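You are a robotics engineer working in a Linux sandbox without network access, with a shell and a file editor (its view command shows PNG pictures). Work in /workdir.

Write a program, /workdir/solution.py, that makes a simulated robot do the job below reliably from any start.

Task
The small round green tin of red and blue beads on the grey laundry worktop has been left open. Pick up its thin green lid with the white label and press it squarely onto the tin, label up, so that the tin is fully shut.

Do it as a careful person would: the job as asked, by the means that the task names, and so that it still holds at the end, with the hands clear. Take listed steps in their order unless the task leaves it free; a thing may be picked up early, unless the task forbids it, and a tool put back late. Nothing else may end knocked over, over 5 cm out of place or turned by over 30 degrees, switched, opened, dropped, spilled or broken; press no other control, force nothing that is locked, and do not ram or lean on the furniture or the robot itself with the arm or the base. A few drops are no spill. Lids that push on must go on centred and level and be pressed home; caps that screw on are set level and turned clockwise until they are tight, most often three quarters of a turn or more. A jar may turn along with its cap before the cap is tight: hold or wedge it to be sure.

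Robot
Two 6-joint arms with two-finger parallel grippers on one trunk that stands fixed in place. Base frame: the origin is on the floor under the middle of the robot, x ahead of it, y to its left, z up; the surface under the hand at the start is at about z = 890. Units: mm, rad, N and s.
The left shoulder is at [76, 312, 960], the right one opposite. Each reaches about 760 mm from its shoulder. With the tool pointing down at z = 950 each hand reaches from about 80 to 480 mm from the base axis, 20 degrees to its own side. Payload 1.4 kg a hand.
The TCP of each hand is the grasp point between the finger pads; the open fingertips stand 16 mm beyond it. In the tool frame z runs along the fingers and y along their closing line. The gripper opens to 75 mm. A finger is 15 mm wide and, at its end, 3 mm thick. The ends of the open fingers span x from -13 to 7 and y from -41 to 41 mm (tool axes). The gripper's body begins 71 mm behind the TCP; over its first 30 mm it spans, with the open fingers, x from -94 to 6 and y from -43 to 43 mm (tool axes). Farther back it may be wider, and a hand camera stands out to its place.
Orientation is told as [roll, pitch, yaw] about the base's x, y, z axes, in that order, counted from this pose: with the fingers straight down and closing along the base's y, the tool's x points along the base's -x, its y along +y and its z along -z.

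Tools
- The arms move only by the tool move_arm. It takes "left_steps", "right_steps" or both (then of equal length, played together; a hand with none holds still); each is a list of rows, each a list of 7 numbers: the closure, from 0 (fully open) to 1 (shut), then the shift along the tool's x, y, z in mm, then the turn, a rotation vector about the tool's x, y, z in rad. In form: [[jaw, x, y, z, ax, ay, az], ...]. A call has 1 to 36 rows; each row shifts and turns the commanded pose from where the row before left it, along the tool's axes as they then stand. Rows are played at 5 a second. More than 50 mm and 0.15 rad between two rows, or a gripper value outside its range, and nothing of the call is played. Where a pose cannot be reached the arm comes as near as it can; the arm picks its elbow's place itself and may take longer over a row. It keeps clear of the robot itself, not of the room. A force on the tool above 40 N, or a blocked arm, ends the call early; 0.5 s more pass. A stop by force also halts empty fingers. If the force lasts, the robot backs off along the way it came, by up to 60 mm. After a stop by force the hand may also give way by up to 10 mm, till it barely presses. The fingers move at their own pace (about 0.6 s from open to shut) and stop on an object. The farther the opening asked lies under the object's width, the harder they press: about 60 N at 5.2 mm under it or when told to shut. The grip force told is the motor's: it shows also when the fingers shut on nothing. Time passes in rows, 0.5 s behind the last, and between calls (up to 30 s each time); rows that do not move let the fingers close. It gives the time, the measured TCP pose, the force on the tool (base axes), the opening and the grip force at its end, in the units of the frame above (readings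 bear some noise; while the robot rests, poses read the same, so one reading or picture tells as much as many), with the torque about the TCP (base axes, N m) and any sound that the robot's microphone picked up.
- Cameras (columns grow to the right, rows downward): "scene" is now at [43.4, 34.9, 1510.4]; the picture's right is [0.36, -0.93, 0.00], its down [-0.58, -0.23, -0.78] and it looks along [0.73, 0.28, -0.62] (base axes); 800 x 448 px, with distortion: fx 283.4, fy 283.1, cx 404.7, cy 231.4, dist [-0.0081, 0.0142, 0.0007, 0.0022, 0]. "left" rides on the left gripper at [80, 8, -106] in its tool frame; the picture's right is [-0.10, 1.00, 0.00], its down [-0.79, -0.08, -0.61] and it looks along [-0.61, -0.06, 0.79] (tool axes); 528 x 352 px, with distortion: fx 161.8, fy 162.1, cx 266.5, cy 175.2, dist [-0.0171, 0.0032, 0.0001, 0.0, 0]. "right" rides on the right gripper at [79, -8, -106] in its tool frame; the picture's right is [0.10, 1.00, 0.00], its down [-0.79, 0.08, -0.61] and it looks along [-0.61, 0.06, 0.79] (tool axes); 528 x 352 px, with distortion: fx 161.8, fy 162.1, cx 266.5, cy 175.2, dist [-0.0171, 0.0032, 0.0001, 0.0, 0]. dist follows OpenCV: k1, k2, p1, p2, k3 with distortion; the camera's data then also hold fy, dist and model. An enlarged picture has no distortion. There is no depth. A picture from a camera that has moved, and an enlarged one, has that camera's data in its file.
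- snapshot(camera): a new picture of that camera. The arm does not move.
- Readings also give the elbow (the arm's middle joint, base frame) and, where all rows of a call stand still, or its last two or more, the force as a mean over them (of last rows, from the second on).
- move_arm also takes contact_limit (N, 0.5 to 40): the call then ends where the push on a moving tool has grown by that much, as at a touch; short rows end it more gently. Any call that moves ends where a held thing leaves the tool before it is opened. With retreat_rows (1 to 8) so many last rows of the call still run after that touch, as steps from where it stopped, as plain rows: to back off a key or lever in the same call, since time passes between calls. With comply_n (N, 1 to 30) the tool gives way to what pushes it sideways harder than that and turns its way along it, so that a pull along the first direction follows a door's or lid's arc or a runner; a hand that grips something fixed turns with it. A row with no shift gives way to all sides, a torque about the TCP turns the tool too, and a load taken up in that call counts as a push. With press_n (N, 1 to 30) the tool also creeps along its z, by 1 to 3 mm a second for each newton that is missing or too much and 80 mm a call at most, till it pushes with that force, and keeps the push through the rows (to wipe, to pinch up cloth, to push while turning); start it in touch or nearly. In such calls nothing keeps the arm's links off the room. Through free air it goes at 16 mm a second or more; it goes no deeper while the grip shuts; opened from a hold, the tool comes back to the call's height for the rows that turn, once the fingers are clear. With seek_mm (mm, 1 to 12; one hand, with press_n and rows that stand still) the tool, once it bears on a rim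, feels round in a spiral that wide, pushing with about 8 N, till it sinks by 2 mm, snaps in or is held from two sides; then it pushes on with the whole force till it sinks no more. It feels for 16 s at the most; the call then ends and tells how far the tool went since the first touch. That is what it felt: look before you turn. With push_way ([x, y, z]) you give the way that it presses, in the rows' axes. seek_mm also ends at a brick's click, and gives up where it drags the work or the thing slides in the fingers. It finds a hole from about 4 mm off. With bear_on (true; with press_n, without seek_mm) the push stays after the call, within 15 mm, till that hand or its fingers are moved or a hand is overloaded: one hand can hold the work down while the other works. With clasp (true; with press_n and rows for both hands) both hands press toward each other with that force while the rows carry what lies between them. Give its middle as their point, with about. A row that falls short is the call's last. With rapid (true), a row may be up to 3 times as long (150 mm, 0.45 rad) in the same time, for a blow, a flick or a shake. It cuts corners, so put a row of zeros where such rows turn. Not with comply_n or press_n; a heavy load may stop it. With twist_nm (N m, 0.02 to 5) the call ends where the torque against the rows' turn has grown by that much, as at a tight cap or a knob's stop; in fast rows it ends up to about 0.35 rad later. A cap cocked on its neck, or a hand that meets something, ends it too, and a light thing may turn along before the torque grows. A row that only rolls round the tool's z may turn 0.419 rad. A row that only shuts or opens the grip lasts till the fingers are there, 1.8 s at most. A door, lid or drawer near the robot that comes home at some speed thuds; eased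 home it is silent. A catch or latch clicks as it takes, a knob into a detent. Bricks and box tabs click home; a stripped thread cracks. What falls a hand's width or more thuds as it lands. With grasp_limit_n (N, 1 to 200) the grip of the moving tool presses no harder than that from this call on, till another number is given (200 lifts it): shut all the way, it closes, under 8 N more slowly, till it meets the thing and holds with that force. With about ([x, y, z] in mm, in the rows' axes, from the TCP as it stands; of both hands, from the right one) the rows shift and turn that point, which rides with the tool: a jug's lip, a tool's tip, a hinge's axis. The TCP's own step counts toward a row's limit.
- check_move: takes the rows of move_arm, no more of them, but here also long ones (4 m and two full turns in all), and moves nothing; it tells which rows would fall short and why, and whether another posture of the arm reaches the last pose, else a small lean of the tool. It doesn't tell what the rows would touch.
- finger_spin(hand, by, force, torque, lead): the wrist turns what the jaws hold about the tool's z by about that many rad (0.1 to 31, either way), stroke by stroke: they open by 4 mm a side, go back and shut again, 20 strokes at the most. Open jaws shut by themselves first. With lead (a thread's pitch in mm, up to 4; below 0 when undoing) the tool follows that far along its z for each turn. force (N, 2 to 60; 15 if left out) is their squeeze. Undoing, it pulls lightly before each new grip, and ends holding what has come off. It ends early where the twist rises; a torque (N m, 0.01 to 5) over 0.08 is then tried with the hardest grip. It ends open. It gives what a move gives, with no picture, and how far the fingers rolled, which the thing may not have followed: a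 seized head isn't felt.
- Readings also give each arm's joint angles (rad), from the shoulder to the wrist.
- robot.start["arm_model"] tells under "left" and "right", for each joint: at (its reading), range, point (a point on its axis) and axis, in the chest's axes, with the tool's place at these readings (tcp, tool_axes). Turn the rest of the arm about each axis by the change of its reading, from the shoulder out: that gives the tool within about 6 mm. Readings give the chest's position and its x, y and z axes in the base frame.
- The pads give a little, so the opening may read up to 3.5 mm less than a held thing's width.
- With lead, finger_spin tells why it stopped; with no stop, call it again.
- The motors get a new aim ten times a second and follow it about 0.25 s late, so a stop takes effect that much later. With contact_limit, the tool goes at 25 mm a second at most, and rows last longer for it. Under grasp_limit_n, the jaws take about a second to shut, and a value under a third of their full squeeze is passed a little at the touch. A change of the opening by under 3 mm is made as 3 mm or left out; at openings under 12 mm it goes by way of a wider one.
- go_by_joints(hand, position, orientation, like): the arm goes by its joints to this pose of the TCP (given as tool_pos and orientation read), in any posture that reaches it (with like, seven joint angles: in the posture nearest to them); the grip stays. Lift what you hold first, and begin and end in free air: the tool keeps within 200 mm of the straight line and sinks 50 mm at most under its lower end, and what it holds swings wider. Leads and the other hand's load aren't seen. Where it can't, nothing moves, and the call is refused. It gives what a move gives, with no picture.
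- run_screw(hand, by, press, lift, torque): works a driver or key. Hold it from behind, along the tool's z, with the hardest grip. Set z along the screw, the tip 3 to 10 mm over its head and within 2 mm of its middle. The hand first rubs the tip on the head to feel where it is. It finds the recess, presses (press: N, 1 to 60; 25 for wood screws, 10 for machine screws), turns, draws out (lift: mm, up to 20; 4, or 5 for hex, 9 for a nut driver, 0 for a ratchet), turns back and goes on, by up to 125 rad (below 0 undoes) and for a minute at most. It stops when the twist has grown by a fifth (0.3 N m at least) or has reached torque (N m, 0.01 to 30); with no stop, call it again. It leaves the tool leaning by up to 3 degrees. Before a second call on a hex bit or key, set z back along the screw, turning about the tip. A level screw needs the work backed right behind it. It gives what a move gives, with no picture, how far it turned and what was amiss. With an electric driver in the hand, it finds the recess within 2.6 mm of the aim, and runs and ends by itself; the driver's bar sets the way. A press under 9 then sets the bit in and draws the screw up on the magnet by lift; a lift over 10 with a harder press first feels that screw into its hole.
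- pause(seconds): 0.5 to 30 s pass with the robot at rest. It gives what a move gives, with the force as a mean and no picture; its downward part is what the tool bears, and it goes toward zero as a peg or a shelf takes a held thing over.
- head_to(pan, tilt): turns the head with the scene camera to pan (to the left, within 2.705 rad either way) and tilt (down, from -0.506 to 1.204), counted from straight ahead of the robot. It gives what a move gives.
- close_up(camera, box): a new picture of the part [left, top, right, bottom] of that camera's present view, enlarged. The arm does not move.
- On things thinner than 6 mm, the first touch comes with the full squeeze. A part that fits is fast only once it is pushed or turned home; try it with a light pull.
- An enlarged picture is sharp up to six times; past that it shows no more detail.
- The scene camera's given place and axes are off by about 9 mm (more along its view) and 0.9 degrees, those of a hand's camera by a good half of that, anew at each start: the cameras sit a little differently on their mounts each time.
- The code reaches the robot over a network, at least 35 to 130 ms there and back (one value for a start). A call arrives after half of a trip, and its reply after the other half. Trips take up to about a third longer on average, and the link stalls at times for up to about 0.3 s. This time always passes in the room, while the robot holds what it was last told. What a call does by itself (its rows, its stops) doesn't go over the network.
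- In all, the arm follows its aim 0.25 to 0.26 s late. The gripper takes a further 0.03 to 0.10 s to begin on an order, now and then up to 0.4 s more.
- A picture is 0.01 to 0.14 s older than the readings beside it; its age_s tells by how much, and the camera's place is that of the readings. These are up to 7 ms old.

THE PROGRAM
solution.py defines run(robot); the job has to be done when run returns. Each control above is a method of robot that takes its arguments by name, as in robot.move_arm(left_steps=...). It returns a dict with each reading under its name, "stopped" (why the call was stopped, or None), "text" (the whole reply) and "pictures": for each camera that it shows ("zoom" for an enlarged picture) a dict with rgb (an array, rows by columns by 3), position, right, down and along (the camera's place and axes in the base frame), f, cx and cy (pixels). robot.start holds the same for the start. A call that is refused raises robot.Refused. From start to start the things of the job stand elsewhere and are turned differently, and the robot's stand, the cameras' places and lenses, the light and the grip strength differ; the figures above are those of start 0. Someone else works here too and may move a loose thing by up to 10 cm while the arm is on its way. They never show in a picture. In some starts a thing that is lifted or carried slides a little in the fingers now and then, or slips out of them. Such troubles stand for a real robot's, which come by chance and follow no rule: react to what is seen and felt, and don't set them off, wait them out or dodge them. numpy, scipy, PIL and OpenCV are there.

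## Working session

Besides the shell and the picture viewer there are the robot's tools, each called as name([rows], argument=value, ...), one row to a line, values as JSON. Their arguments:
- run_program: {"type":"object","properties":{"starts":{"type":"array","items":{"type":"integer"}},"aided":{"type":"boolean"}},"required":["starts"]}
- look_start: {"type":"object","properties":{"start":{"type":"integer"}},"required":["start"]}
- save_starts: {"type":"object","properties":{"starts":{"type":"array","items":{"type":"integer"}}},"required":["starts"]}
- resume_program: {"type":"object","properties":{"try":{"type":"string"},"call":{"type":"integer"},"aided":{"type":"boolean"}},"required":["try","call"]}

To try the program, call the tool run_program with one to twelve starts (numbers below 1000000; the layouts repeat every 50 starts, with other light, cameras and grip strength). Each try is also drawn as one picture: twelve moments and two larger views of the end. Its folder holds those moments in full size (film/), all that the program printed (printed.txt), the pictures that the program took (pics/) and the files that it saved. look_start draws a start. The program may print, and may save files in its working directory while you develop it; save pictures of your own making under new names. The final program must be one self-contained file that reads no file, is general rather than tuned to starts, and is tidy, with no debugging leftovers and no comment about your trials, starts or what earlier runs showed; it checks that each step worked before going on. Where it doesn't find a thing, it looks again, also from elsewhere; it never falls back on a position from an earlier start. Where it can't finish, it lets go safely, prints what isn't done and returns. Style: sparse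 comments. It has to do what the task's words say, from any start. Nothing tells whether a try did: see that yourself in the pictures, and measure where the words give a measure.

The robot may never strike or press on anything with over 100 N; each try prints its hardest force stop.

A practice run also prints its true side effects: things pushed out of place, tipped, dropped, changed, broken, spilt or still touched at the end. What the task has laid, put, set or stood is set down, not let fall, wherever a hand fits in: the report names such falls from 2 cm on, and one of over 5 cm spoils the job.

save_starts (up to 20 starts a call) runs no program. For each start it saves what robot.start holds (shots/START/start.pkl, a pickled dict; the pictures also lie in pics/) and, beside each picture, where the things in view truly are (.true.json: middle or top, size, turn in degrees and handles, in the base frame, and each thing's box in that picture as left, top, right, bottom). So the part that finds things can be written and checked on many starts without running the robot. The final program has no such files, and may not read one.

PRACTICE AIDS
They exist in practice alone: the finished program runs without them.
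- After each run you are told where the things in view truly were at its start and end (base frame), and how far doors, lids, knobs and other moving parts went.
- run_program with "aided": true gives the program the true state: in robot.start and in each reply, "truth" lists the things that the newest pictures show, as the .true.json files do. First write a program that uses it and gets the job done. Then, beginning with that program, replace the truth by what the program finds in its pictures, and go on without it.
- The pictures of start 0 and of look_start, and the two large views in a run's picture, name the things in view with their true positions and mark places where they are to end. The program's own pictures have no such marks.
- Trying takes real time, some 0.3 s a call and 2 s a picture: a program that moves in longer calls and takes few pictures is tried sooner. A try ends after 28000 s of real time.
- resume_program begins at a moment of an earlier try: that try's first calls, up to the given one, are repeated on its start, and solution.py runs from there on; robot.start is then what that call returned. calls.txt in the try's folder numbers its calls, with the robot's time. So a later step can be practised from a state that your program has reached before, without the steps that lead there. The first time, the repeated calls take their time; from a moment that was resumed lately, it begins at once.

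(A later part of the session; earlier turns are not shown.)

```bash
cd /workdir/dev; cat p2_arm.py
```

```text
def fingertip(view, expected, inward, down, aside):
    """The pixel of a fingertip near the expected one, or None.

    inward and down are one mm in pixels; aside is how far the finger stands from the camera sideways.
    """
    flare = 0.35 + 0.011 * aside
    outer, cap = ((-1.2 - flare, 1), (-1.2 - 8 * flare, 8)), ((-0.7, 0), (0.3, 0))
    inner, flank = ((1.65, 1.2), (2.65, 6)), ((3.05, 9), (2.9, 14))
    shade = np.log(cv2.GaussianBlur(view.light, (0, 0), 1.0) + 0.1)
    slope = np.dstack([cv2.Sobel(shade, cv2.CV_32F, 1, 0), cv2.Sobel(shade, cv2.CV_32F, 0, 1)]) / 8
    score, sides = 0, []
    for side in (outer, inner, cap, flank):
        a, b = np.array(side) @ np.array([inward, down])
        points = np.linspace(a, b, 16)
        normal = unit((b - a)[::-1] * [1, -1])
        normal *= np.sign(normal @ (a - 8 * down))
        rising = np.pad(np.clip(slope @ normal, -0.05, 0.08), 150)
        for x, y in np.round(points).astype(int) + 150:
            score = score + rising[y:y + view.size[1], x:x + view.size[0]]
        sides.append((points, np.tile(normal, (16, 1))))
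    rows, columns = np.indices(score.shape)
    score[np.hypot(columns - expected[0], rows - expected[1]) > 22 * np.linalg.norm(down)] = -np.inf
    tip = np.array(np.unravel_index(score.argmax(), score.shape)[::-1], float)
    for _ in range(2):
        shifts, agree = [], []
        for points, normals in sides[:3]:
            offset, contrast = view.sharp_edges(tip + points, normals, 3.0)
            lean, shift = stats.siegelslopes(offset)
            dark = view.profiles(view.light, tip + points, normals, [-3])[:, 0] < 0.5
            agree.append(np.mean(dark & (contrast > 10) & (abs(offset - shift - lean * np.arange(16)) < 0.8)))
            shifts.append(shift + 8 * lean * (len(shifts) == 2))
        tip += np.linalg.lstsq(np.array([n[0] for _, n in sides[:3]]) * [[1], [1], [3]],
                               np.array(shifts) * [1, 1, 3], rcond=None)[0]
    return tip if min(agree) > 0.6 else None


# ---------------------------------------------------------------- moving

TOOL_DOWN = np.diag([-1.0, 1.0, -1.0])
JOINTS = [0, 1, 3, 4, 5, 6]
SHOULDER = np.eye(6)[1]
SLACK = np.array([0.004, 0.011, 0.007, 0.006, 0.006, 0.005])
STIFFNESS = np.array([80.0, 80.0, 80.0, 10.0, 10.0, 10.0])
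TIP, TIP_SPAN = np.array([6.5, 0.0, 15.0]), 77.5


class Trouble(Exception):
    """A step that did not work."""


def leaning(pitch, yaw):
    """Fingers leaning forward by pitch, heading along yaw, closing level."""
    return turn(UP * yaw) @ turn([0, -pitch, 0]) @ TOOL_DOWN


def heading(yaw):
    return np.array([np.cos(yaw), np.sin(yaw), 0.0])


def tips_at(point, pitch, yaw):
    R = leaning(pitch, yaw)
    return Pose(R, point - R @ TIP)


class Link:
    """The robot's calls, with the newest readings and whether a snap has been heard."""

    def __init__(self, robot):
        self.robot, self.readings, self.snapped = robot, dict(robot.start), False

    def call(self, name, **arguments):
        try:
            reply = getattr(self.robot, name)(**arguments)
        except self.robot.Refused as refusal:
            raise Trouble(f"{name} was refused: {refusal}")
        self.readings.update(reply)
        self.snapped |= any(line.startswith("heard") and "snap" in line for line in reply["text"].splitlines())
        for line in reply["text"].splitlines():  # dbg
            if line.startswith("heard") or reply.get("stopped") and not line.startswith(("left", "right", "chest", "head", "clock")): print("   #", self.readings["clock"], line[:200])  # dbg
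        return reply

    def picture(self, camera, box=None):
        if box is None:
            return View(self.call("snapshot", camera=camera)["pictures"][camera])
        return View(self.call("close_up", camera=camera, box=box)["pictures"]["zoom"])


def box_around(pixels, room, size):
    """A box of the picture's shape that holds the pixels, enlarged by the factor room."""
    low, high = pixels.min(0), pixels.max(0)
    half = size / 2 * np.clip(room * ((high - low) / size).max(), 1 / 6, 1)
    middle = np.clip((low + high) / 2, half, size - half)
    return [int(round(x)) for x in (*(middle - half), *(middle + half))]


class Arm:
    """One arm. Its poses are the readings, corrected for the tilt that its camera has seen."""

    def __init__(self, link, side):
        self.link, self.side = link, side
        start = link.robot.start
        model = start["arm_model"][side]
        chest = Pose(np.array(start["chest axes"], float).T, np.array(start["chest position"]))
        self.q0 = np.array(model["at"])[JOINTS]
        self.low, self.high = np.array(model["range"])[JOINTS].T
        self.low[2] = 0.3
        self.points = apply(chest, np.array(model["point"])[JOINTS])
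        self.axes = unit(np.array(model["axis"])[JOINTS]) @ chest.R.T
        self.tool0 = chain(chest, Pose(turn(rotvec(np.array(model["tool_axes"]).T)), np.array(model["tcp"])))
        self.tilt = np.eye(3)
        self.jaw = 0.0
        self.aim = self.reading()
        self.lag_up, self.lag_down = SLACK.copy(), -SLACK
        self.wide = View(start["pictures"][side])
        self.mount = self.told_mount = chain(inverse(self.reading()), self.wide.camera)
        self.mounts, self.calibrated = [], False

    def read(self, name):
        return np.array(self.link.readings[f"{self.side}_{name}"])

    def reading(self):
        return Pose(Rotation.from_euler("xyz", self.read("orientation")).as_matrix() @ TOOL_DOWN,
                    self.read("tool_pos"))

    def pose(self):
        reading = self.reading()
        return Pose(reading.R @ self.tilt, reading.p)

    def camera(self):
        return chain(self.pose(), self.mount)

    def bearing(self, point):
        return np.arctan2(*(point - self.points[0])[1::-1])

    def distance(self, point):
        return np.hypot(*(point - self.points[0])[:2])

    def forward(self, q):
        """The tool's pose at these joint angles, and its Jacobian."""
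        link, axes, points = Pose(np.eye(3), np.zeros(3)), [], []
        for axis, point, change in zip(self.axes, self.points, q - self.q0):
            axes.append(link.R @ axis)
            points.append(apply(link, point))
            R = turn(axis * change)
            link = chain(link, Pose(R, point - R @ point))
        tool = chain(link, self.tool0)
        return tool, np.c_[np.cross(axes, tool.p - np.array(points)), axes].T

    def solve(self, pose):
        """Joint angles for a pose as read, and how far they miss it."""
        q = self.read("joint angles")[JOINTS]
        weight = np.array([1, 1, 1, 200, 200, 200.0])
        for _ in range(30):
            tool, J = self.forward(q)
            miss = np.r_[pose.p - tool.p, rotvec(pose.R @ tool.R.T)] * weight
            if np.linalg.norm(miss) < 0.01:
                break
            J = J * weight[:, None]
            step = np.linalg.solve(J.T @ J + 10 * np.eye(6), J.T @ miss)
            q = np.clip(q + step / max(1, abs(step).max() / 0.3), self.low, self.high)
        return q, np.linalg.norm(miss)

    def joints(self):
        return self.solve(self.reading())[0]

    def joints_for(self, pose):
        q, miss = self.solve(Pose(pose.R @ self.tilt.T, pose.p))
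        return q if miss < 3 else None

    def velocities(self, point):
        """How each joint moves a point of the tool."""
        J = self.forward(self.joints())[1]
        return J[:3] + np.cross(J[3:].T, self.pose().R @ point).T

    def play(self, aims, **options):
        """Send commanded poses, one a row."""
        for first in range(0, len(aims), 36):
            rows, aim = [], self.aim
            for pose in aims[first:first + 36]:
                step = chain(inverse(aim), pose)
                rows.append([float(x) for x in (self.jaw, *step.p, *rotvec(step.R))])
                aim = pose
            stopped = self.link.call("move_arm", **{f"{self.side}_steps": rows}, **options)["stopped"]
            self.aim = self.reading() if stopped else aim
            if stopped:
                raise Trouble(f"the {self.side} arm was stopped: {stopped}")

    def glide(self, q, speed=20.0):
        """Take the command along a straight line to these joint angles, starting and ending gently."""
        start, aim = self.aim, self.forward(q)[0]
        shift, spin = aim.p - start.p, rotvec(aim.R @ start.R.T)
        rows = int(np.ceil(1.6 * max(np.linalg.norm(shift) / speed, np.linalg.norm(spin) / 0.1, 0.1)))
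        shares = (1 - np.cos(np.pi * np.arange(1, rows + 1) / rows)) / 2
        self.play([Pose(turn(spin * s) @ start.R, start.p + shift * s) for s in shares])

    def rest(self):
        for _ in range(6):
            before = self.read("tool_pos")
            self.link.call("pause", seconds=0.5)
            if np.linalg.norm(self.read("tool_pos") - before) < 0.5:
                return

    def grip(self, jaw, **options):
        self.jaw = jaw
        self.play([self.aim], **options)

    def neutral(self):
        """The command under which no joint pulls either way."""
        return self.joints() + (self.lag_up + self.lag_down) / 2

    def step(self, change, speed=20.0):
        """Move the joints through free air, each led by the lag that its friction has shown."""
        before, start = self.joints(), self.reading()
        lead = np.sign(change) * (self.lag_up - self.lag_down) / 2
        aim = self.neutral() + change + lead
        self.glide(aim, speed)
        if np.linalg.norm(self.reading().p - start.p) > 6:
            self.rest()
        after = self.joints()
        lag = aim - after
        stuck = (after - before) * np.sign(change) < 0.3 * abs(change)
        for lags, way in ((self.lag_up, 1), (self.lag_down, -1)):
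            shown = np.where(stuck, lags + way * 0.2 * SLACK, 0.4 * lags + 0.6 * lag)
            lags[:] = np.where(change * way > 0, np.clip(shown, -4 * SLACK, 4 * SLACK), lags)
        self.lag_up = np.maximum(self.lag_up, self.lag_down + 0.5 * SLACK)

    def go(self, pose, within=5.0, rounds=2, speed=20.0):
        goal = self.joints_for(pose)
        if goal is None:
            raise Trouble(f"a pose is out of the {self.side} arm's reach")
        for _ in range(rounds):
            here = self.pose()
            if np.linalg.norm(here.p - pose.p) < within and np.linalg.norm(rotvec(here.R @ pose.R.T)) < 0.02:
                return
            change = goal - self.joints()
            self.step(change * (abs(change) > 0.002), speed)

    def shift(self, by, **options):
        here = self.pose()
        self.go(Pose(here.R, here.p + by), **options)

    def landing_miss(self, point, target):
        """How far from the target a point of the tool would come down if only the shoulder moved."""
        gap, down = target - apply(self.pose(), point), self.velocities(point)[:, 1]
        return gap - down * gap[2] / down[2]

    def line_up(self, point, target, height):
        """One small move that puts the point on the shoulder's arc through the target, about so high."""
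        J = self.velocities(point)
        change = np.linalg.solve(J[:, :3], target - apply(self.pose(), point))
        change[1] += height / J[2, 1]
        self.step(np.r_[change * (abs(change) > [0.0007, 0.006, 0.0018]), 0, 0, 0])

    def sinking(self, point, depth):
        """The command that lowers the point by the shoulder alone, which keeps the other joints stuck."""
        lead = (self.lag_up - self.lag_down) / 2
        return self.neutral() + SHOULDER * (lead - depth / self.velocities(point)[2, 1])

    def yielding(self, point):
        """What to add to the command for each newton that the point shall press straight down."""
        return -self.velocities(point)[2] / 1000 / STIFFNESS

    def calibrate(self):
        """Measure from the open fingertips where the camera really sits, till two pictures agree."""
        mount = self.told_mount
        tips = apply(inverse(mount), TIP + np.outer([-0.5, 0.5], [0, TIP_SPAN, 0]))
        view = self.link.picture(self.side, box_around(self.wide.project(tips) + [0, 8], 1.7, self.wide.size))
        expected = view.project(tips)
        across = (expected[1] - expected[0]) / TIP_SPAN
        found = [fingertip(view, pixel, -side * across, across[::-1] * [-1, 1], TIP_SPAN / 2 - side * mount.p[1])
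                 for pixel, side in zip(expected, (-1, 1))]
        if any(tip is None for tip in found):
            print("  mount: no tips")  # dbg
            return
        rays = unit(view.ray(found))
        normal = unit(np.cross(*rays))
        closing = unit(mount.R[1] - normal * (normal @ mount.R[1]))
        depths = np.linalg.lstsq(np.c_[-rays[0], rays[1]], closing * TIP_SPAN, rcond=None)[0]
        R = mount.R @ aligning(closing, mount.R[1])
        p = TIP - R @ (depths @ rays) / 2
        print("  mount", np.round(p - mount.p, 1), np.degrees(angle(closing, mount.R[1])).round(2))  # dbg
        if angle(closing, mount.R[1]) < 0.04 and np.linalg.norm(p - mount.p) < 25:
            self.mount = Pose(R, p)
            self.calibrated = any(np.linalg.norm(p - earlier) < 1.2 for earlier in self.mounts)
            self.mounts.append(p)

    def view_of(self, room=1.35, **things):
        """A close-up of the lid, the tin or both, as they are expected to lie."""
        points = np.vstack([apply(chain(inverse(self.camera()), pose), BODIES[kind]) for kind, pose in things.items()])
        points[:, 2] = np.maximum(points[:, 2], 20)
        return self.link.picture(self.side, box_around(self.wide.project(points), room, self.wide.size))

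    def measure(self, view, kind, near=None, cover=None):
        camera = self.camera()
        near, cover = (pose and chain(inverse(camera), pose) for pose in (near, cover))
        seen = find(view, kind, near.R[:, 2] if near else camera.R.T @ UP, near, cover)
        return seen and chain(camera, seen)

    def look(self, kind, near, cover=None):
        return self.measure(self.view_of(1.6, **{kind: near}), kind, near, cover)

    def search(self, kind, cover=None):
        """Find the lid or the tin anywhere in the hand camera's view."""
        for outline in OUTLINES[kind](self.link.picture(self.side))[:3]:
            box = box_around(outline, 3.0 if kind == "lid" else 2.4, self.wide.size)
            seen = self.measure(self.link.picture(self.side, box), kind, None, cover)
            if seen:
                return seen
        return None

    def level_by(self, thing, *others):
        """Correct the tool's tilt so that the thing lies level; returns the corrected poses."""
        before = self.pose()
        tilt = self.reading().R.T @ aligning(thing.R[:, 2], UP) @ before.R
        if np.linalg.norm(rotvec(tilt)) < 0.16:
            self.tilt = tilt
        change = chain(self.pose(), inverse(before))
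        return [pose and chain(change, pose) for pose in (thing, *others)]
```

```bash
cd /workdir/dev; cat p3_job.py; cat mk.sh log.sh show.py draw.py
```

```text
# ---------------------------------------------------------------- the job

PITCHES = np.radians(np.arange(28, 48.1, 2))
GRIP_N = 35
GRIP_AHEAD = 2.5
CARRY, HOVER = 38.0, 10.0
PRESSES = (5, 11, 17, 22, 27, 32, 36)
HEAD_POSES = ((0.0, 0.85), (0.5, 0.8), (-0.5, 0.8), (0.0, 0.55))
VIEWPOINTS = ((90, 0, 85), (70, 25, 70), (120, -40, 70), (100, 60, 110), (150, 0, 130))


def level(point):
    return Pose(np.eye(3), np.array(point, float))


def beneath(lid):
    """Where the tin is if the lid sits on it."""
    return Pose(lid.R, lid.p - (LID_H + 1.2) * lid.R[:, 2])


def seated(lid, tin, eye):
    """Whether the lid sits squarely on the tin. Depth is the least certain, so it counts least."""
    miss, ray = tin.p - beneath(lid).p, unit(tin.p - eye)
    print("   seated? along", round(miss @ ray, 1), "side", round(miss @ unit(np.cross(UP, ray)), 1), "w", round(miss @ np.cross(ray, unit(np.cross(UP, ray))), 1), "tilt", np.degrees(angle(lid.R[:, 2], tin.R[:, 2])).round(1), round(find.share, 2))  # dbg
    return (abs(miss @ ray) < 8 and np.linalg.norm(np.cross(miss, ray)) < 1.8
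            and angle(lid.R[:, 2], tin.R[:, 2]) < 0.07)


def least_pitch(arm, point, yaw):
    """The steepest hand that reaches the point with its elbow still bent, or None."""
    for pitch in PITCHES:
        q = arm.joints_for(tips_at(point, pitch, yaw))
        if q is not None and q[2] > (0.65 if pitch < PITCHES[-1] else 0.4):
            return pitch
    return None


def crowding(lid, tin, pitch, yaw):
    """By how much the tin stands in the way of the fingers, or of the camera and its view."""
    ahead, aside, _ = turn(-UP * yaw) @ (tin.p - lid.p)
    if np.hypot(ahead, aside) < LID_R:
        return 0.0
    fingers = np.hypot(ahead - np.clip(ahead, -25, 12), abs(aside) - 38) - TIN_R
    behind = np.hypot(ahead - np.clip(ahead, -150 if pitch > 0.63 else -80, -60), aside) - TIN_R
    return 3 * max(0, 16 - fingers) + (2 if pitch > 0.63 else 0.4) * max(0, 36 - behind)


def plan(arm, lid, tin):
    """Cost, pitch and yaw of the arm's best grasp of the lid. The same pitch has to reach the tin."""
    at_tin = least_pitch(arm, tin.p + 8 * UP, arm.bearing(tin.p))
    options = [(np.inf, None, None)]
    for swing in np.radians(np.arange(-40, 41, 10)):
        yaw = arm.bearing(lid.p) + swing
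        at_lid = least_pitch(arm, lid.p, yaw)
        if at_lid is not None:
            pitch = max(at_lid, at_tin or PITCHES[3])
            cost = 100 * pitch + 20 * abs(swing) + crowding(lid, tin, pitch, yaw) + 200 * (at_tin is None)
            options.append((cost + 0.02 * arm.distance(tin.p), pitch, yaw))
    return min(options, key=lambda option: option[0])


class Job:
    def __init__(self, robot):
        self.link = Link(robot)
        self.arms = [Arm(self.link, side) for side in ("left", "right")]
        self.arm = None
        self.scene = None
        self.tin = None
        self.origin = None
        self.held = None

    def spot_from_head(self, kinds):
        """Rough places of the things, from the scene camera."""
        found = {}
        for pan, tilt in HEAD_POSES:
            self.link.call("head_to", pan=pan, tilt=tilt)
            view = self.link.picture("scene")
            if not self.held:
                self.scene = view if (pan, tilt) == HEAD_POSES[0] else self.scene
            for kind in set(kinds) - set(found):
                top = TABLE_Z - BODIES[kind][-1, 2]
                for outline in OUTLINES[kind](view)[:4]:
                    ray = view.camera.R @ view.ray((outline.min(0) + outline.max(0)) / 2)
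                    point = view.camera.p + ray * (top - view.camera.p[2]) / min(ray[2], -1e-3)
                    if min(arm.distance(point) for arm in self.arms) > 800:
                        continue
                    zoom = self.link.picture("scene", box_around(outline, 3.0, view.size))
                    if find(zoom, kind, zoom.camera.R.T @ UP) or len(OUTLINES[kind](zoom)) == 1:
                        found[kind] = level(point)
                        print("  scene", kind, point.round(), round(find.share, 2))  # dbg
                        break
            if len(found) == len(kinds):
                break
        return [found.get(kind) for kind in kinds]

    def survey(self):
        """Rough places of the lid and the tin; a tin that doesn't show may be under the lid."""
        lid, tin = self.spot_from_head(("lid", "tin"))
        for arm in self.arms:
            if not (lid and tin):
                self.park(arm)
                lid, tin = lid or arm.search("lid"), tin or arm.search("tin")
        if not (lid and tin):
            again = self.spot_from_head(("lid", "tin"))
            lid, tin = lid or again[0], tin or again[1]
        if not lid:
            raise Trouble("the lid, label up, is nowhere to be seen")
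        return lid, tin or beneath(lid)

    def rise(self, arm):
        if arm.pose().p[2] < TABLE_Z + 80:
            back = -10 * heading(arm.bearing(arm.pose().p))
            arm.shift(back + UP * (TABLE_Z + 105 - arm.pose().p[2]), within=20, speed=25)

    def park(self, arm):
        self.rise(arm)
        yaw = 0.1 if arm.side == "left" else -0.1
        point = arm.points[0] + 300 * heading(yaw)
        arm.go(tips_at(np.r_[point[:2], TABLE_Z + 150], 0.3, yaw), within=30, speed=35)

    def inspect(self, lid, tin):
        """Measure both things with the hand's camera, and the camera by the fingertips."""
        arm = self.arm
        self.rise(arm)
        yaw, seen = arm.bearing(lid.p), None
        for k, (back, aside, height) in enumerate(VIEWPOINTS):
            back += max(0, arm.distance(lid.p) - 530)
            point = lid.p + turn(UP * yaw) @ [-back, aside, height]
            arm.go(tips_at(point, 0.25, yaw), within=15, rounds=1, speed=35)
            if not arm.calibrated:
                arm.calibrate()
            if arm.calibrated or k >= 3:
                seen = arm.search("lid")
                if seen:
                    seen, = arm.level_by(seen)
                    self.tin = arm.search("tin") or arm.look("tin", beneath(seen), seen)
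                    if self.tin:
                        return seen
        if not seen:
            raise Trouble("the hand's camera doesn't find the lid")
        self.tin = self.spot_from_head(("tin",))[0]
        if not self.tin:
            raise Trouble("the tin is nowhere to be seen")
        return seen

    def reach_for(self, lid):
        """Bring the open fingertips just above the lid's sides."""
        arm = self.arm
        planned = None
        for k in range(16):
            if planned is None:
                _, pitch, yaw = plan(arm, lid, self.tin)
                if pitch is None:
                    raise Trouble(f"the lid is out of the {arm.side} arm's reach")
                print("  plan", arm.side, np.degrees([pitch, yaw - arm.bearing(lid.p)]).round(), "lid", lid.p.round(), "tin", self.tin.p.round())  # dbg
                planned, near = lid.p, False
                arm.go(tips_at(lid.p - 10 * heading(yaw) + 42 * UP, pitch, yaw), speed=25)
            lid = arm.look("lid", lid) or arm.search("lid")
            if not lid:
                raise Trouble("the lid went out of sight")
            lid, = arm.level_by(lid)
            if np.linalg.norm((lid.p - planned)[:2]) > 25:
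                if near:
                    arm.shift(35 * UP)
                self.tin, planned = arm.search("tin") or self.tin, None
                continue
            goal = tips_at(lid.p + GRIP_AHEAD * heading(yaw) - (LID_H + 1) * UP, pitch, yaw)
            target, here = apply(goal, TIP), arm.pose()
            miss, height = np.linalg.norm(arm.landing_miss(TIP, target)), (apply(here, TIP) - target)[2]
            askew = np.linalg.norm(rotvec(here.R @ goal.R.T))
            print("   reach", (turn(-UP * yaw) @ arm.landing_miss(TIP, target))[:2].round(1), "h", round(height, 1), "askew", np.degrees(askew).round(1), round(find.share, 2), "tilt", np.degrees(np.linalg.norm(rotvec(arm.tilt))).round(1))  # dbg
            if miss < 1.5 + 0.1 * k and height < 24 and askew < 0.035:
                return lid, target
            if miss > 5 or height > 24 or askew > 0.03:
                arm.go(Pose(goal.R, goal.p + UP * (17 if miss < 25 else 35)), within=3, rounds=1)
            else:
                arm.line_up(TIP, target, 15)
            near = True
        raise Trouble("the fingers could not be lined up with the lid")

    def pick(self, lid):
        arm = self.arm
        lid, target = self.reach_for(lid)
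        arm.grip(0.11)
        command = arm.sinking(TIP, (apply(arm.pose(), TIP) - target)[2] + 2)
        for _ in range(4):
            arm.glide(command, 8)
            expected, lid = lid, arm.look("lid", lid)
            if not lid or np.linalg.norm((lid.p - expected.p)[:2]) > 8:
                raise Trouble("the lid is not between the fingers")
            depth = (lid.p - apply(arm.pose(), TIP)) @ lid.R[:, 2]
            print("   down", self.where(lid), "F", arm.read("wrist_force"))  # dbg
            if depth > LID_H + 0.5:
                break
            command = command + 0.006 * SHOULDER
        self.origin = lid.p
        self.held = chain(inverse(arm.pose()), lid)
        arm.grip(1.0, grasp_limit_n=GRIP_N)
        self.check_hold()
        arm.shift(UP * (CARRY - max(0, lid.p[2] - self.tin.p[2] + TIN_H - LID_H)), within=6)
        return self.check_hold()

    def where(self, lid):  # dbg
        tool = self.arm.pose(); M = turn(-UP * np.arctan2(-tool.R[0, 1], tool.R[1, 1]))  # dbg
        return f"tip-lid {(M @ (apply(tool, TIP) - lid.p)).round(1)} n {np.degrees(M @ lid.R[:, 2])[:2].round(1)} z {lid.p[2]:.1f} sh {find.share:.2f} w {self.arm.read('grip_width')} {self.arm.read('grasp_force')}"  # dbg

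    def holding(self):
        return self.arm.jaw == 1 and abs(self.arm.read("grip_width") - 2 * LID_R) < 12

    def check_hold(self, view=None):
        """Measure how the lid sits in the fingers."""
        arm = self.arm
        if not self.holding():
            raise Trouble("the lid is not in the fingers")
        near = chain(arm.pose(), self.held)
        lid = (view and arm.measure(view, "lid", near)) or arm.look("lid", near)
        if not lid:
            raise Trouble("the held lid can't be seen")
        held = chain(inverse(arm.pose()), lid)
        if view is None or np.linalg.norm(held.p - self.held.p) > 0.5: print("   hold", self.where(lid))  # dbg
        self.held = held
        tip = apply(inverse(self.held), TIP)
        if np.linalg.norm(tip[:2]) > 11 or tip[2] > -3:
            raise Trouble("the lid sits badly in the fingers")
        return lid

    def lid_at(self, point):
        """The tool's pose that holds the lid level with its top at the point."""
        normal = self.held.R[:, 2]
        R = leaning(np.arctan2(-normal[0], -normal[2]), self.arm.bearing(point))
        R = aligning(R @ normal, UP) @ R
        return Pose(R, point - R @ self.held.p)

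    def carry_to(self, point, **options):
        """Go level at carrying height, above the tin and whatever else stands about."""
        arm = self.arm
        height = self.tin.p[2] - TIN_H + CARRY + LID_H
        here = apply(arm.pose(), self.held.p)
        if here[2] < height - 8:
            arm.shift(UP * (height - here[2]), within=6)
        arm.go(self.lid_at(np.r_[point[:2], height]), **options)

    def see_both(self):
        """Measure the held lid and the tin below it; a tin that has been moved is sought anew."""
        arm = self.arm
        for back in (0, 70, 70):
            if back:
                here = apply(arm.pose(), self.held.p)
                self.carry_to(here - back * heading(arm.bearing(here)))
            view = arm.view_of(lid=chain(arm.pose(), self.held), tin=self.tin)
            lid = self.check_hold(view)
            tin = arm.measure(view, "tin", self.tin, lid) or arm.search("tin", lid)
            if tin:
                self.tin, lid = arm.level_by(tin, lid)
                return lid
            print("   tin not seen", round(find.share, 2))  # dbg
        raise Trouble("the tin went out of sight")

    def align(self, ahead):
        """Bring the lid just above the tin, so that it will come down centred."""
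        arm = self.arm
        for k in range(24):
            lid = self.see_both()
            target = self.tin.p + (LID_H + 2) * UP + ahead * heading(arm.bearing(self.tin.p))
            miss, height = np.linalg.norm(arm.landing_miss(self.held.p, target)), (lid.p - target)[2]
            tilt = angle(lid.R[:, 2], UP)
            print("   align", (turn(-UP * arm.bearing(target)) @ arm.landing_miss(self.held.p, target))[:2].round(1), "h", round(height, 1), "n", np.degrees(turn(-UP * arm.bearing(target)) @ lid.R[:, 2])[:2].round(1), round(find.share, 2), "tilt", np.degrees(np.linalg.norm(rotvec(arm.tilt))).round(1))  # dbg
            if miss < 0.7 + 0.03 * k and 2 < height < HOVER + 6 and tilt < 0.035:
                return height
            if miss > 25:
                self.carry_to(target)
            elif miss > 4 or height > HOVER + 10 or tilt > 0.03:
                arm.go(self.lid_at(target + UP * (HOVER + 3)), within=2, rounds=1)
            else:
                arm.line_up(self.held.p, target, HOVER)
        raise Trouble("the lid could not be lined up with the tin")

    def sits_on_tin(self, lid):
        tin = self.arm.look("tin", beneath(lid), lid)
        if not tin: print("   seated? no tin", round(find.share, 2))  # dbg
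        return bool(tin) and seated(lid, tin, self.arm.camera().p)

    def press(self, height):
        """Lower the lid onto the rim and press harder by steps until it snaps home."""
        arm = self.arm
        arm.glide(arm.sinking(self.held.p, height + 3), 8)
        arm.rest()
        self.sits_on_tin(self.check_hold())  # dbg
        neutral, per_newton = arm.neutral(), arm.yielding(self.held.p)
        self.link.snapped = False
        for newtons in PRESSES:
            arm.glide(neutral + newtons * per_newton, 8)
            arm.rest()
            if self.link.snapped:
                break
        print("   pressed", newtons, arm.read("wrist_force"), "snapped", self.link.snapped)  # dbg
        arm.glide(neutral, 15)
        return self.link.snapped

    def let_go(self):
        self.arm.grip(0.0)
        self.held = None
        self.arm.shift(22 * UP, within=8)

    def put_on(self):
        arm = self.arm
        self.carry_to(self.tin.p)
        for ahead in (0, 0, -1.2, 1.2):
            if self.press(self.align(ahead)):
                lid = chain(arm.pose(), self.held)
                self.let_go()
                lid = arm.look("lid", lid)
                return bool(lid) and self.sits_on_tin(lid)
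            arm.shift(16 * UP, within=4)
        raise Trouble("the lid did not snap home")

    def free_spot(self):
        """A bare place near where the lid lay, as close as may be to the hand that is nearest the tin."""
        taker = min(self.arms, key=lambda arm: arm.distance(self.tin.p))
        light = cv2.GaussianBlur(np.log(self.scene.light + 0.1), (0, 0), 1.0)
        edges = np.hypot(*np.gradient(light))
        edges[filled(self.scene, self.scene.project(apply(inverse(self.scene.camera), self.origin + ring(65, 0))))] = 0

        def cost(point):
            patch = filled(self.scene, self.scene.project(apply(inverse(self.scene.camera), point + ring(60, 0))))
            if not patch.any() or self.arm.joints_for(self.lid_at(point + 45 * UP)) is None:
                return np.inf
            return (max(taker.distance(point), 560) + 0.2 * np.linalg.norm(point - self.origin)
                    + 4 * max(0, 120 - np.linalg.norm((point - self.tin.p)[:2])) + 3000 * max(0, edges[patch].max() - 0.04))

        offsets = [np.array([x, y, 0.0]) for x in range(-90, 1, 30) for y in range(-120, 121, 30)]
        return min((self.origin + offset for offset in offsets), key=cost)

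    def set_down(self):
        arm = self.arm
        table = self.tin.p[2] - TIN_H
        if apply(arm.pose(), self.held.p)[2] > table + LID_H + 8:
            spot = self.free_spot()
            print("  set down at", spot.round())  # dbg
            self.carry_to(spot)
            arm.go(self.lid_at(np.r_[spot[:2], table + LID_H + 12]), within=4)
            arm.glide(arm.sinking(self.held.p, apply(arm.pose(), self.held.p)[2] - table - LID_H + 7), 8)
        self.let_go()

    def clear(self):
        """Put down what the hand holds and take it out of the way."""
        for _ in range(3):
            try:
                if self.arm and self.holding():
                    self.set_down()
                if self.arm:
                    self.rise(self.arm)
                    self.arm.grip(0.0)
                    self.park(self.arm)
                self.arm = self.held = None
                return
            except Trouble as trouble:
                print(f"While clearing away: {trouble}.")

    def attempt(self):
        """One go at the whole job; true if the tin is then shut."""
        lid, tin = self.survey()
        self.arm = arm = min(self.arms, key=lambda arm: plan(arm, lid, tin)[0])
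        lid = self.inspect(lid, tin)
        if self.link.snapped and self.sits_on_tin(lid):
            return True
        self.pick(lid)
        if arm.joints_for(self.lid_at(self.tin.p + (LID_H + HOVER) * UP)) is None:
            raise Trouble(f"this grasp of the {arm.side} hand doesn't reach the tin")
        return self.put_on()


def run(robot):
    job = Job(robot)
    for _ in range(8):
        try:
            shut = job.attempt()
        except Trouble as trouble:
            shut = False
            print(f"Starting over: {trouble}.")
        job.clear()
        if shut:
            print("The lid has snapped home and the tin is shut.")
            print("_" * 2000)  # dbg
            return
    print("Not done: the lid could not be pressed home on the tin.")
    print("_" * 2000)  # dbg
cd /workdir/dev; cat "$@" > ../solution.py
for d in /workdir/runs/$1_*; do echo "== $(basename $d)"; grep -v '^___' $d/printed.txt | cut -c1-170; done
import sys,glob
from draw import *
run=sys.argv[1];fs=sorted(glob.glob(f'/workdir/runs/{run}/pics/*_zoom.png'));print(len(fs))
idx=[int(x) for x in sys.argv[2].split(',')]
print([fs[i][-12:] for i in idx])
montage([loadpic(fs[i])['rgb'] for i in idx],int(sys.argv[3]) if len(sys.argv)>3 else 3,'/workdir/pics/a.png',flip=True,scale=float(sys.argv[4]) if len(sys.argv)>4 else .8)
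from mont import *
import json
def loadpic(path):
    d=json.load(open(path[:-4]+'.json'));d['rgb']=cv2.imread(path)[:,:,::-1].copy();return d
def overlay(S,v,items):
    im=np.clip(v.rgb,0,255).astype('uint8').copy()
    for kind,pose in items:
        if pose is None: continue
        for b in ([S.LABEL_CORNERS,S.LID_BODY] if kind=='lid' else [S.BEADS,S.TIN_BODY]):
            P,n=S.silhouette(v,pose,b,6)
            for x,y in np.round(v.project(S.apply(pose,P))).astype(int):
                if 0<=x<im.shape[1] and 0<=y<im.shape[0]: im[y,x]=(255,255,0)
    return im
```

```bash
cd /workdir/dev; cat an6.py | head -40; ls /workdir/shots | tr '\n' ' '; ls /workdir/shots/4 /workdir/shots/4/pics; cat /workdir/shots/4/pics/*scene.true.json | head -60; sh log.sh 016 | head -90
```

```text
import sys,glob,pickle
from draw import *
sys.path.insert(0,'/workdir')
import solution as S
from solution import *
class Rb: pass
def armfor(s,h):
    r=Rb();r.start=pickle.load(open(f'../shots/{s}/start.pkl','rb'));return Arm(r,h)
if __name__=='__main__':
  fs=sorted(glob.glob('../runs/006_start9/pics/*_zoom.png'))
  a=armfor(9,'left');v=View(loadpic(fs[1]))
  tips = apply(inverse(a.mount), TIP_NEAR + np.outer([-0.5, 0.5], [0, TIP_SPAN, 0]))
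  print(v.project(tips),fingertips(v,v.project(tips)))
  m=v.mask('black')
  montage([v.rgb.clip(0,255).astype('uint8'),np.dstack([m*255,v.mask('green')*255,v.mask('beads')*255]).astype('uint8')],2,'../pics/a.png')
0 1 10 11 12 13 14 15 16 17 18 19 2 20 21 22 23 24 25 26 27 28 29 3 4 5 6 7 8 9 /workdir/shots/4:
pics
start.pkl

/workdir/shots/4/pics:
000_left.json
000_left.png
000_left.true.json
000_right.json
000_right.png
000_right.true.json
000_scene.json
000_scene.png
000_scene.true.json
{"time_s": 0.0, "things": [{"name": "small notions tin", "centre": [628.0, 6.0, 899.0], "size": [56.0, 55.0, 18.0], "yaw": 97.0, "tilt": 0, "foot_top_z": [890.0, 908.0], "box": [448, 291, 474, 314]}, {"name": "thimble", "centre": [517.0, -200.0, 900.0], "size": [18.0, 18.0, 21.0], "yaw": 90.0, "tilt": 0, "foot_top_z": [890.0, 911.0], "box": [560, 354, 571, 367]}, {"name": "sock", "centre": [547.0, 395.0, 895.0], "corners": [[432.0, 232.0, 893.0], [511.0, 218.0, 894.0], [699.0, 513.0, 899.0], [639.0, 535.0, 895.0]], "top_z": 903.0, "own_corners": [[699.0, 513.0, 899.0], [497.0, 470.0, 892.0], [432.0, 232.0, 893.0], [511.0, 218.0, 894.0]], "lies_open": 1.0, "neck": [576.0, 438.0, 892.0], "box": [239, 254, 354, 364]}, {"name": "laundry capsule", "centre": [795.0, -183.0, 898.0], "size": [42.0, 36.0, 20.0], "yaw": 151.0, "tilt": 21, "foot_top_z": [881.0, 915.0], "box": [535, 256, 549, 270]}, {"name": "laundry capsule", "centre": [793.0, -122.0, 899.0], "size": [42.0, 36.0, 20.0], "yaw": 131.0, "tilt": 25, "foot_top_z": [880.0, 918.0], "box": [509, 254, 524, 267]}, {"name": "washing machine program dial", "centre": [296.0, -95.0, 776.0], "handles": [[294.0, -95.0, 776.0]], "moves": "turns", "axis": [1.0, 0.0, 0.0], "pivot": [306.0, -95.0, 776.0], "now": -0.0, "shut_open": [0.0, 315.0]}, {"name":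 "notions tin lid", "centre": [470.0, 70.0, 892.0], "size": [60.0, 58.0, 5.0], "yaw": 90.0, "tilt": 0, "foot_top_z": [890.0, 895.0], "box": [406, 346, 437, 375]}, {"name": "laundry capsule", "centre": [800.0, -57.0, 898.0], "size": [42.0, 36.0, 20.0], "yaw": 111.0, "tilt": 24, "foot_top_z": [878.0, 918.0], "box": [482, 251, 498, 261]}, {"name": "laundry capsule", "centre": [793.0, 0.0, 899.0], "size": [42.0, 36.0, 20.0], "yaw": 90.0, "tilt": 19, "foot_top_z": [884.0, 915.0], "box": [460, 249, 476, 261]}]}== 016_start3
  scene lid [466.  73. 895.] 0.88
  scene tin [449. -50. 908.] 0.75
  mount [-1.  -1.2  5.9] 0.46
  mount [-1.  -1.2  5.9] 0.47
  plan right [28.  0.] lid [460.  79. 906.] tin [452. -38. 914.]
   reach [15.9 -4.7] h 42.5 askew 0.7 0.89 tilt 3.8
   reach [ 3.5 -0.6] h 13.7 askew 0.7 0.88 tilt 3.7
   reach [-1.1 -0.1] h 16.5 askew 0.2 0.89 tilt 3.7
   down tip-lid [ 3.1  0.1 -6.2] n [-0.  -0.1] z 906.2 sh 0.91 w 66.8 0.0 F [3.6 3.8 3.4]
   hold tip-lid [ 3.1  0.3 -6.3] n [-0.  -0.1] z 905.9 sh 0.87 w 57.7 29.5
   hold tip-lid [ 3.1  0.3 -6.3] n [ 0.1 -0.1] z 937.7 sh 0.88 w 57.7 29.0
   align [-3.  -6.6] h 16.2 n [0.6 0. ] 0.89 tilt 4.4
   align [0.3 0.2] h 12.8 n [ 0.3 -0.1] 0.9 tilt 4.5
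   hold tip-lid [ 2.9  0.3 -6.3] n [ 1.9 -0.2] z 923.9 sh 0.84 w 57.7 29.0
   seated? along 3.9 side 0.3 w -0.9 tilt 1.2 0.69
   # 48.9 heard: snap
   pressed 27 [ 0.3 -0.5 22.2] snapped True
   seated? along 2.2 side 0.0 w 0.6 tilt 0.1 0.89
The lid has snapped home and the tin is shut.
== 016_start4
  scene lid [452.  52. 895.] 0.91
  scene tin [603. -12. 908.] 0.76
  mount [-2.4  6.4  8.2] 0.23
  mount [-2.4  6.5  8.2] 0.25
  plan right [48.  0.] lid [466.  65. 903.] tin [629.   2. 910.]
   reach [18.9 -1.6] h 48.6 askew 1.0 0.94 tilt 0.7
   reach [3.8 2.1] h 16.3 askew 0.3 0.79 tilt 0.7
   reach [-2.4  2.3] h 15.6 askew 0.2 0.83 tilt 0.6
   reach [0.2 0.9] h 12.6 askew 0.7 0.75 tilt 0.7
   down tip-lid [ 0.4 -0.4 -4.7] n [ 0.1 -0. ] z 897.3 sh 0.54 w 67.0 0.0 F [-4.3 -4.2  1.2]
   down tip-lid [ 0.5 -0.4 -4.8] n [0.1 0.1] z 897.2 sh 0.54 w 67.0 0.0 F [-8.1 -6.2  1.1]
   down tip-lid [ 0.5 -0.4 -4.8] n [0.1 0. ] z 897.0 sh 0.53 w 67.0 0.1 F [-1.2 -2.5  6. ]
   down tip-lid [ 0.6 -0.4 -4.8] n [0.2 0.1] z 897.0 sh 0.53 w 67.0 0.0 F [-4.1 -5.9  3.9]
Starting over: the held lid can't be seen.
  scene lid [456.  56. 895.] 0.91
  scene tin [603. -12. 908.] 0.76
  plan right [48.  0.] lid [469.  69. 903.] tin [628.   4. 910.]
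   reach [18.7 -2.1] h 46.8 askew 0.9 0.95 tilt 0.9
   reach [3.4 1.5] h 16.4 askew 0.1 0.8 tilt 0.9
   reach [-0.2  1.7] h 14.7 askew 0.2 0.78 tilt 0.9
   down tip-lid [ 4.  -1.7 -4.7] n [-0.1 -0. ] z 897.3 sh 0.54 w 66.7 0.0 F [-2.3 -3.2  2.1]
   down tip-lid [ 3.8 -1.8 -4.7] n [-0.1 -0. ] z 897.2 sh 0.53 w 66.7 0.1 F [-1.  -1.1  3.2]
   down tip-lid [ 4.1 -1.7 -4.7] n [0.  0.1] z 896.9 sh 0.54 w 66.7 0.1 F [-6.8 -6.6  1.4]
   down tip-lid [ 4.  -1.7 -4.7] n [0. 0.] z 896.9 sh 0.52 w 66.7 0.1 F [-5.6 -5.6  3.4]
Starting over: the held lid can't be seen.
  scene lid [457.  54. 895.] 0.9
  scene tin [603. -12. 908.] 0.76
  plan right [48.  0.] lid [470.  69. 903.] tin [630.   6. 910.]
   reach [18.4 -3.6] h 48.8 askew 0.7 0.94 tilt 1.1
   reach [3.6 0.5] h 18.1 askew 0.3 0.84 tilt 1.1
   reach [-0.8  0.4] h 14.7 askew 0.4 0.78 tilt 1.1
   down tip-lid [ 5.5  0.3 -4.7] n [ 0.  -0.1] z 897.5 sh 0.56 w 65.9 0.1 F [-4.4 -4.6  0.3]
   down tip-lid [ 5.5  0.2 -4.7] n [-0.1 -0.1] z 897.7 sh 0.55 w 65.9 0.1 F [3.  2.3 3.1]
   down tip-lid [ 5.4  0.3 -4.7] n [0. 0.] z 897.3 sh 0.55 w 65.9 0.0 F [-2.8 -2.9  3.2]
   down tip-lid [ 5.5  0.2 -4.7] n [ 0.  -0.1] z 896.8 sh 0.55 w 65.9 0.0 F [-5.9 -5.8  2.5]
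Starting over: the held lid can't be seen.
  scene lid [457.  56. 895.] 0.91
  scene tin [603. -14. 908.] 0.76
  plan right [48.  0.] lid [470.  72. 903.] tin [629.   7. 910.]
   reach [14.5 -2.8] h 49.7 askew 0.5 0.94 tilt 1.3
   reach [0.7 1.5] h 16.7 askew 0.2 0.84 tilt 1.3
   reach [-2.8  1.5] h 22.5 askew 0.8 0.91 tilt 1.3
   reach [1.4 1.4] h 15.1 askew 0.3 0.79 tilt 1.3
   reach [-0.2  0.8] h 17.2 askew 0.6 0.85 tilt 1.3
   down tip-lid [ 4.1 -0.3 -4.8] n [ 0.1 -0. ] z 897.6 sh 0.54 w 66.2 0.2 F [-1.7 -0.9  2. ]
   down tip-lid [ 4.2 -0.3 -4.8] n [ 0.1 -0. ] z 897.3 sh 0.55 w 66.2 0.0 F [-3.2 -3.7  2.3]
   down tip-lid [ 3.9 -0.4 -4.8] n [-0.  -0.1] z 897.2 sh 0.55 w 66.2 0.0 F [-3.  -2.4  3.6]
   down tip-lid [ 4.2 -0.3 -4.8] n [ 0.1 -0. ] z 897.3 sh 0.54 w 66.2 0.0 F [-3.7 -4.1  3.9]
Starting over: the held lid can't be seen.
  scene lid [458.  57. 895.] 0.9
  scene tin [603. -14. 908.] 0.75
  plan right [48.  0.] lid [471.  72. 903.] tin [631.   8. 909.]
   reach [15.6 -2.1] h 46.8 askew 0.7 0.94 tilt 1.4
   reach [3.5 0.4] h 16.5 askew 0.3 0.78 tilt 1.4
   reach [-1.4  0.4] h 15.4 askew 0.3 0.8 tilt 1.4
   down tip-lid [ 6.1 -0.4 -4.7] n [-0.  0.] z 897.5 sh 0.57 w 68.5 0.1 F [-4.8 -4.4  0.9]
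   down tip-lid [ 6.1 -0.4 -4.8] n [ 0. -0.] z 897.3 sh 0.56 w 68.5 0.1 F [-2.1 -2.8  2.1]
   down tip-lid [ 6.1 -0.4 -4.8] n [0.1 0. ] z 897.2 sh 0.58 w 68.5 0.0 F [-4.7 -5.3  3. ]
   down tip-lid [ 6.  -0.4 -4.8] n [-0.  0.] z 897.2 sh 0.57 w 68.5 0.1 F [-1.2 -2.1  5.2]
Starting over: the held lid can't be seen.
  scene lid [460.  58. 895.] 0.9
  scene tin [603. -14. 908.] 0.75
  plan right [48.  0.] lid [473.  74. 903.] tin [631.   9. 909.]
   reach [16.7 -3.6] h 50.5 askew 0.3 0.95 tilt 1.5
   reach [3.3 0.6] h 19.1 askew 0.3 0.86 tilt 1.5
   reach [0.2 0.6] h 16.0 askew 0.3 0.8 tilt 1.5
   down tip-lid [ 4.9 -0.6 -4.8] n [-0.1 -0.1] z 897.4 sh 0.54 w 65.6 0.1 F [-5.  -3.7  1.6]
   down tip-lid [ 5.2 -0.6 -4.8] n [-0.1 -0. ] z 897.3 sh 0.56 w 65.6 0.1 F [-5.3 -5.1  2.2]
   down tip-lid [ 5.4 -0.5 -4.8] n [-0.1 -0.1] z 897.3 sh 0.55 w 65.4 0.0 F [-2.8 -2.5  3.9]
```

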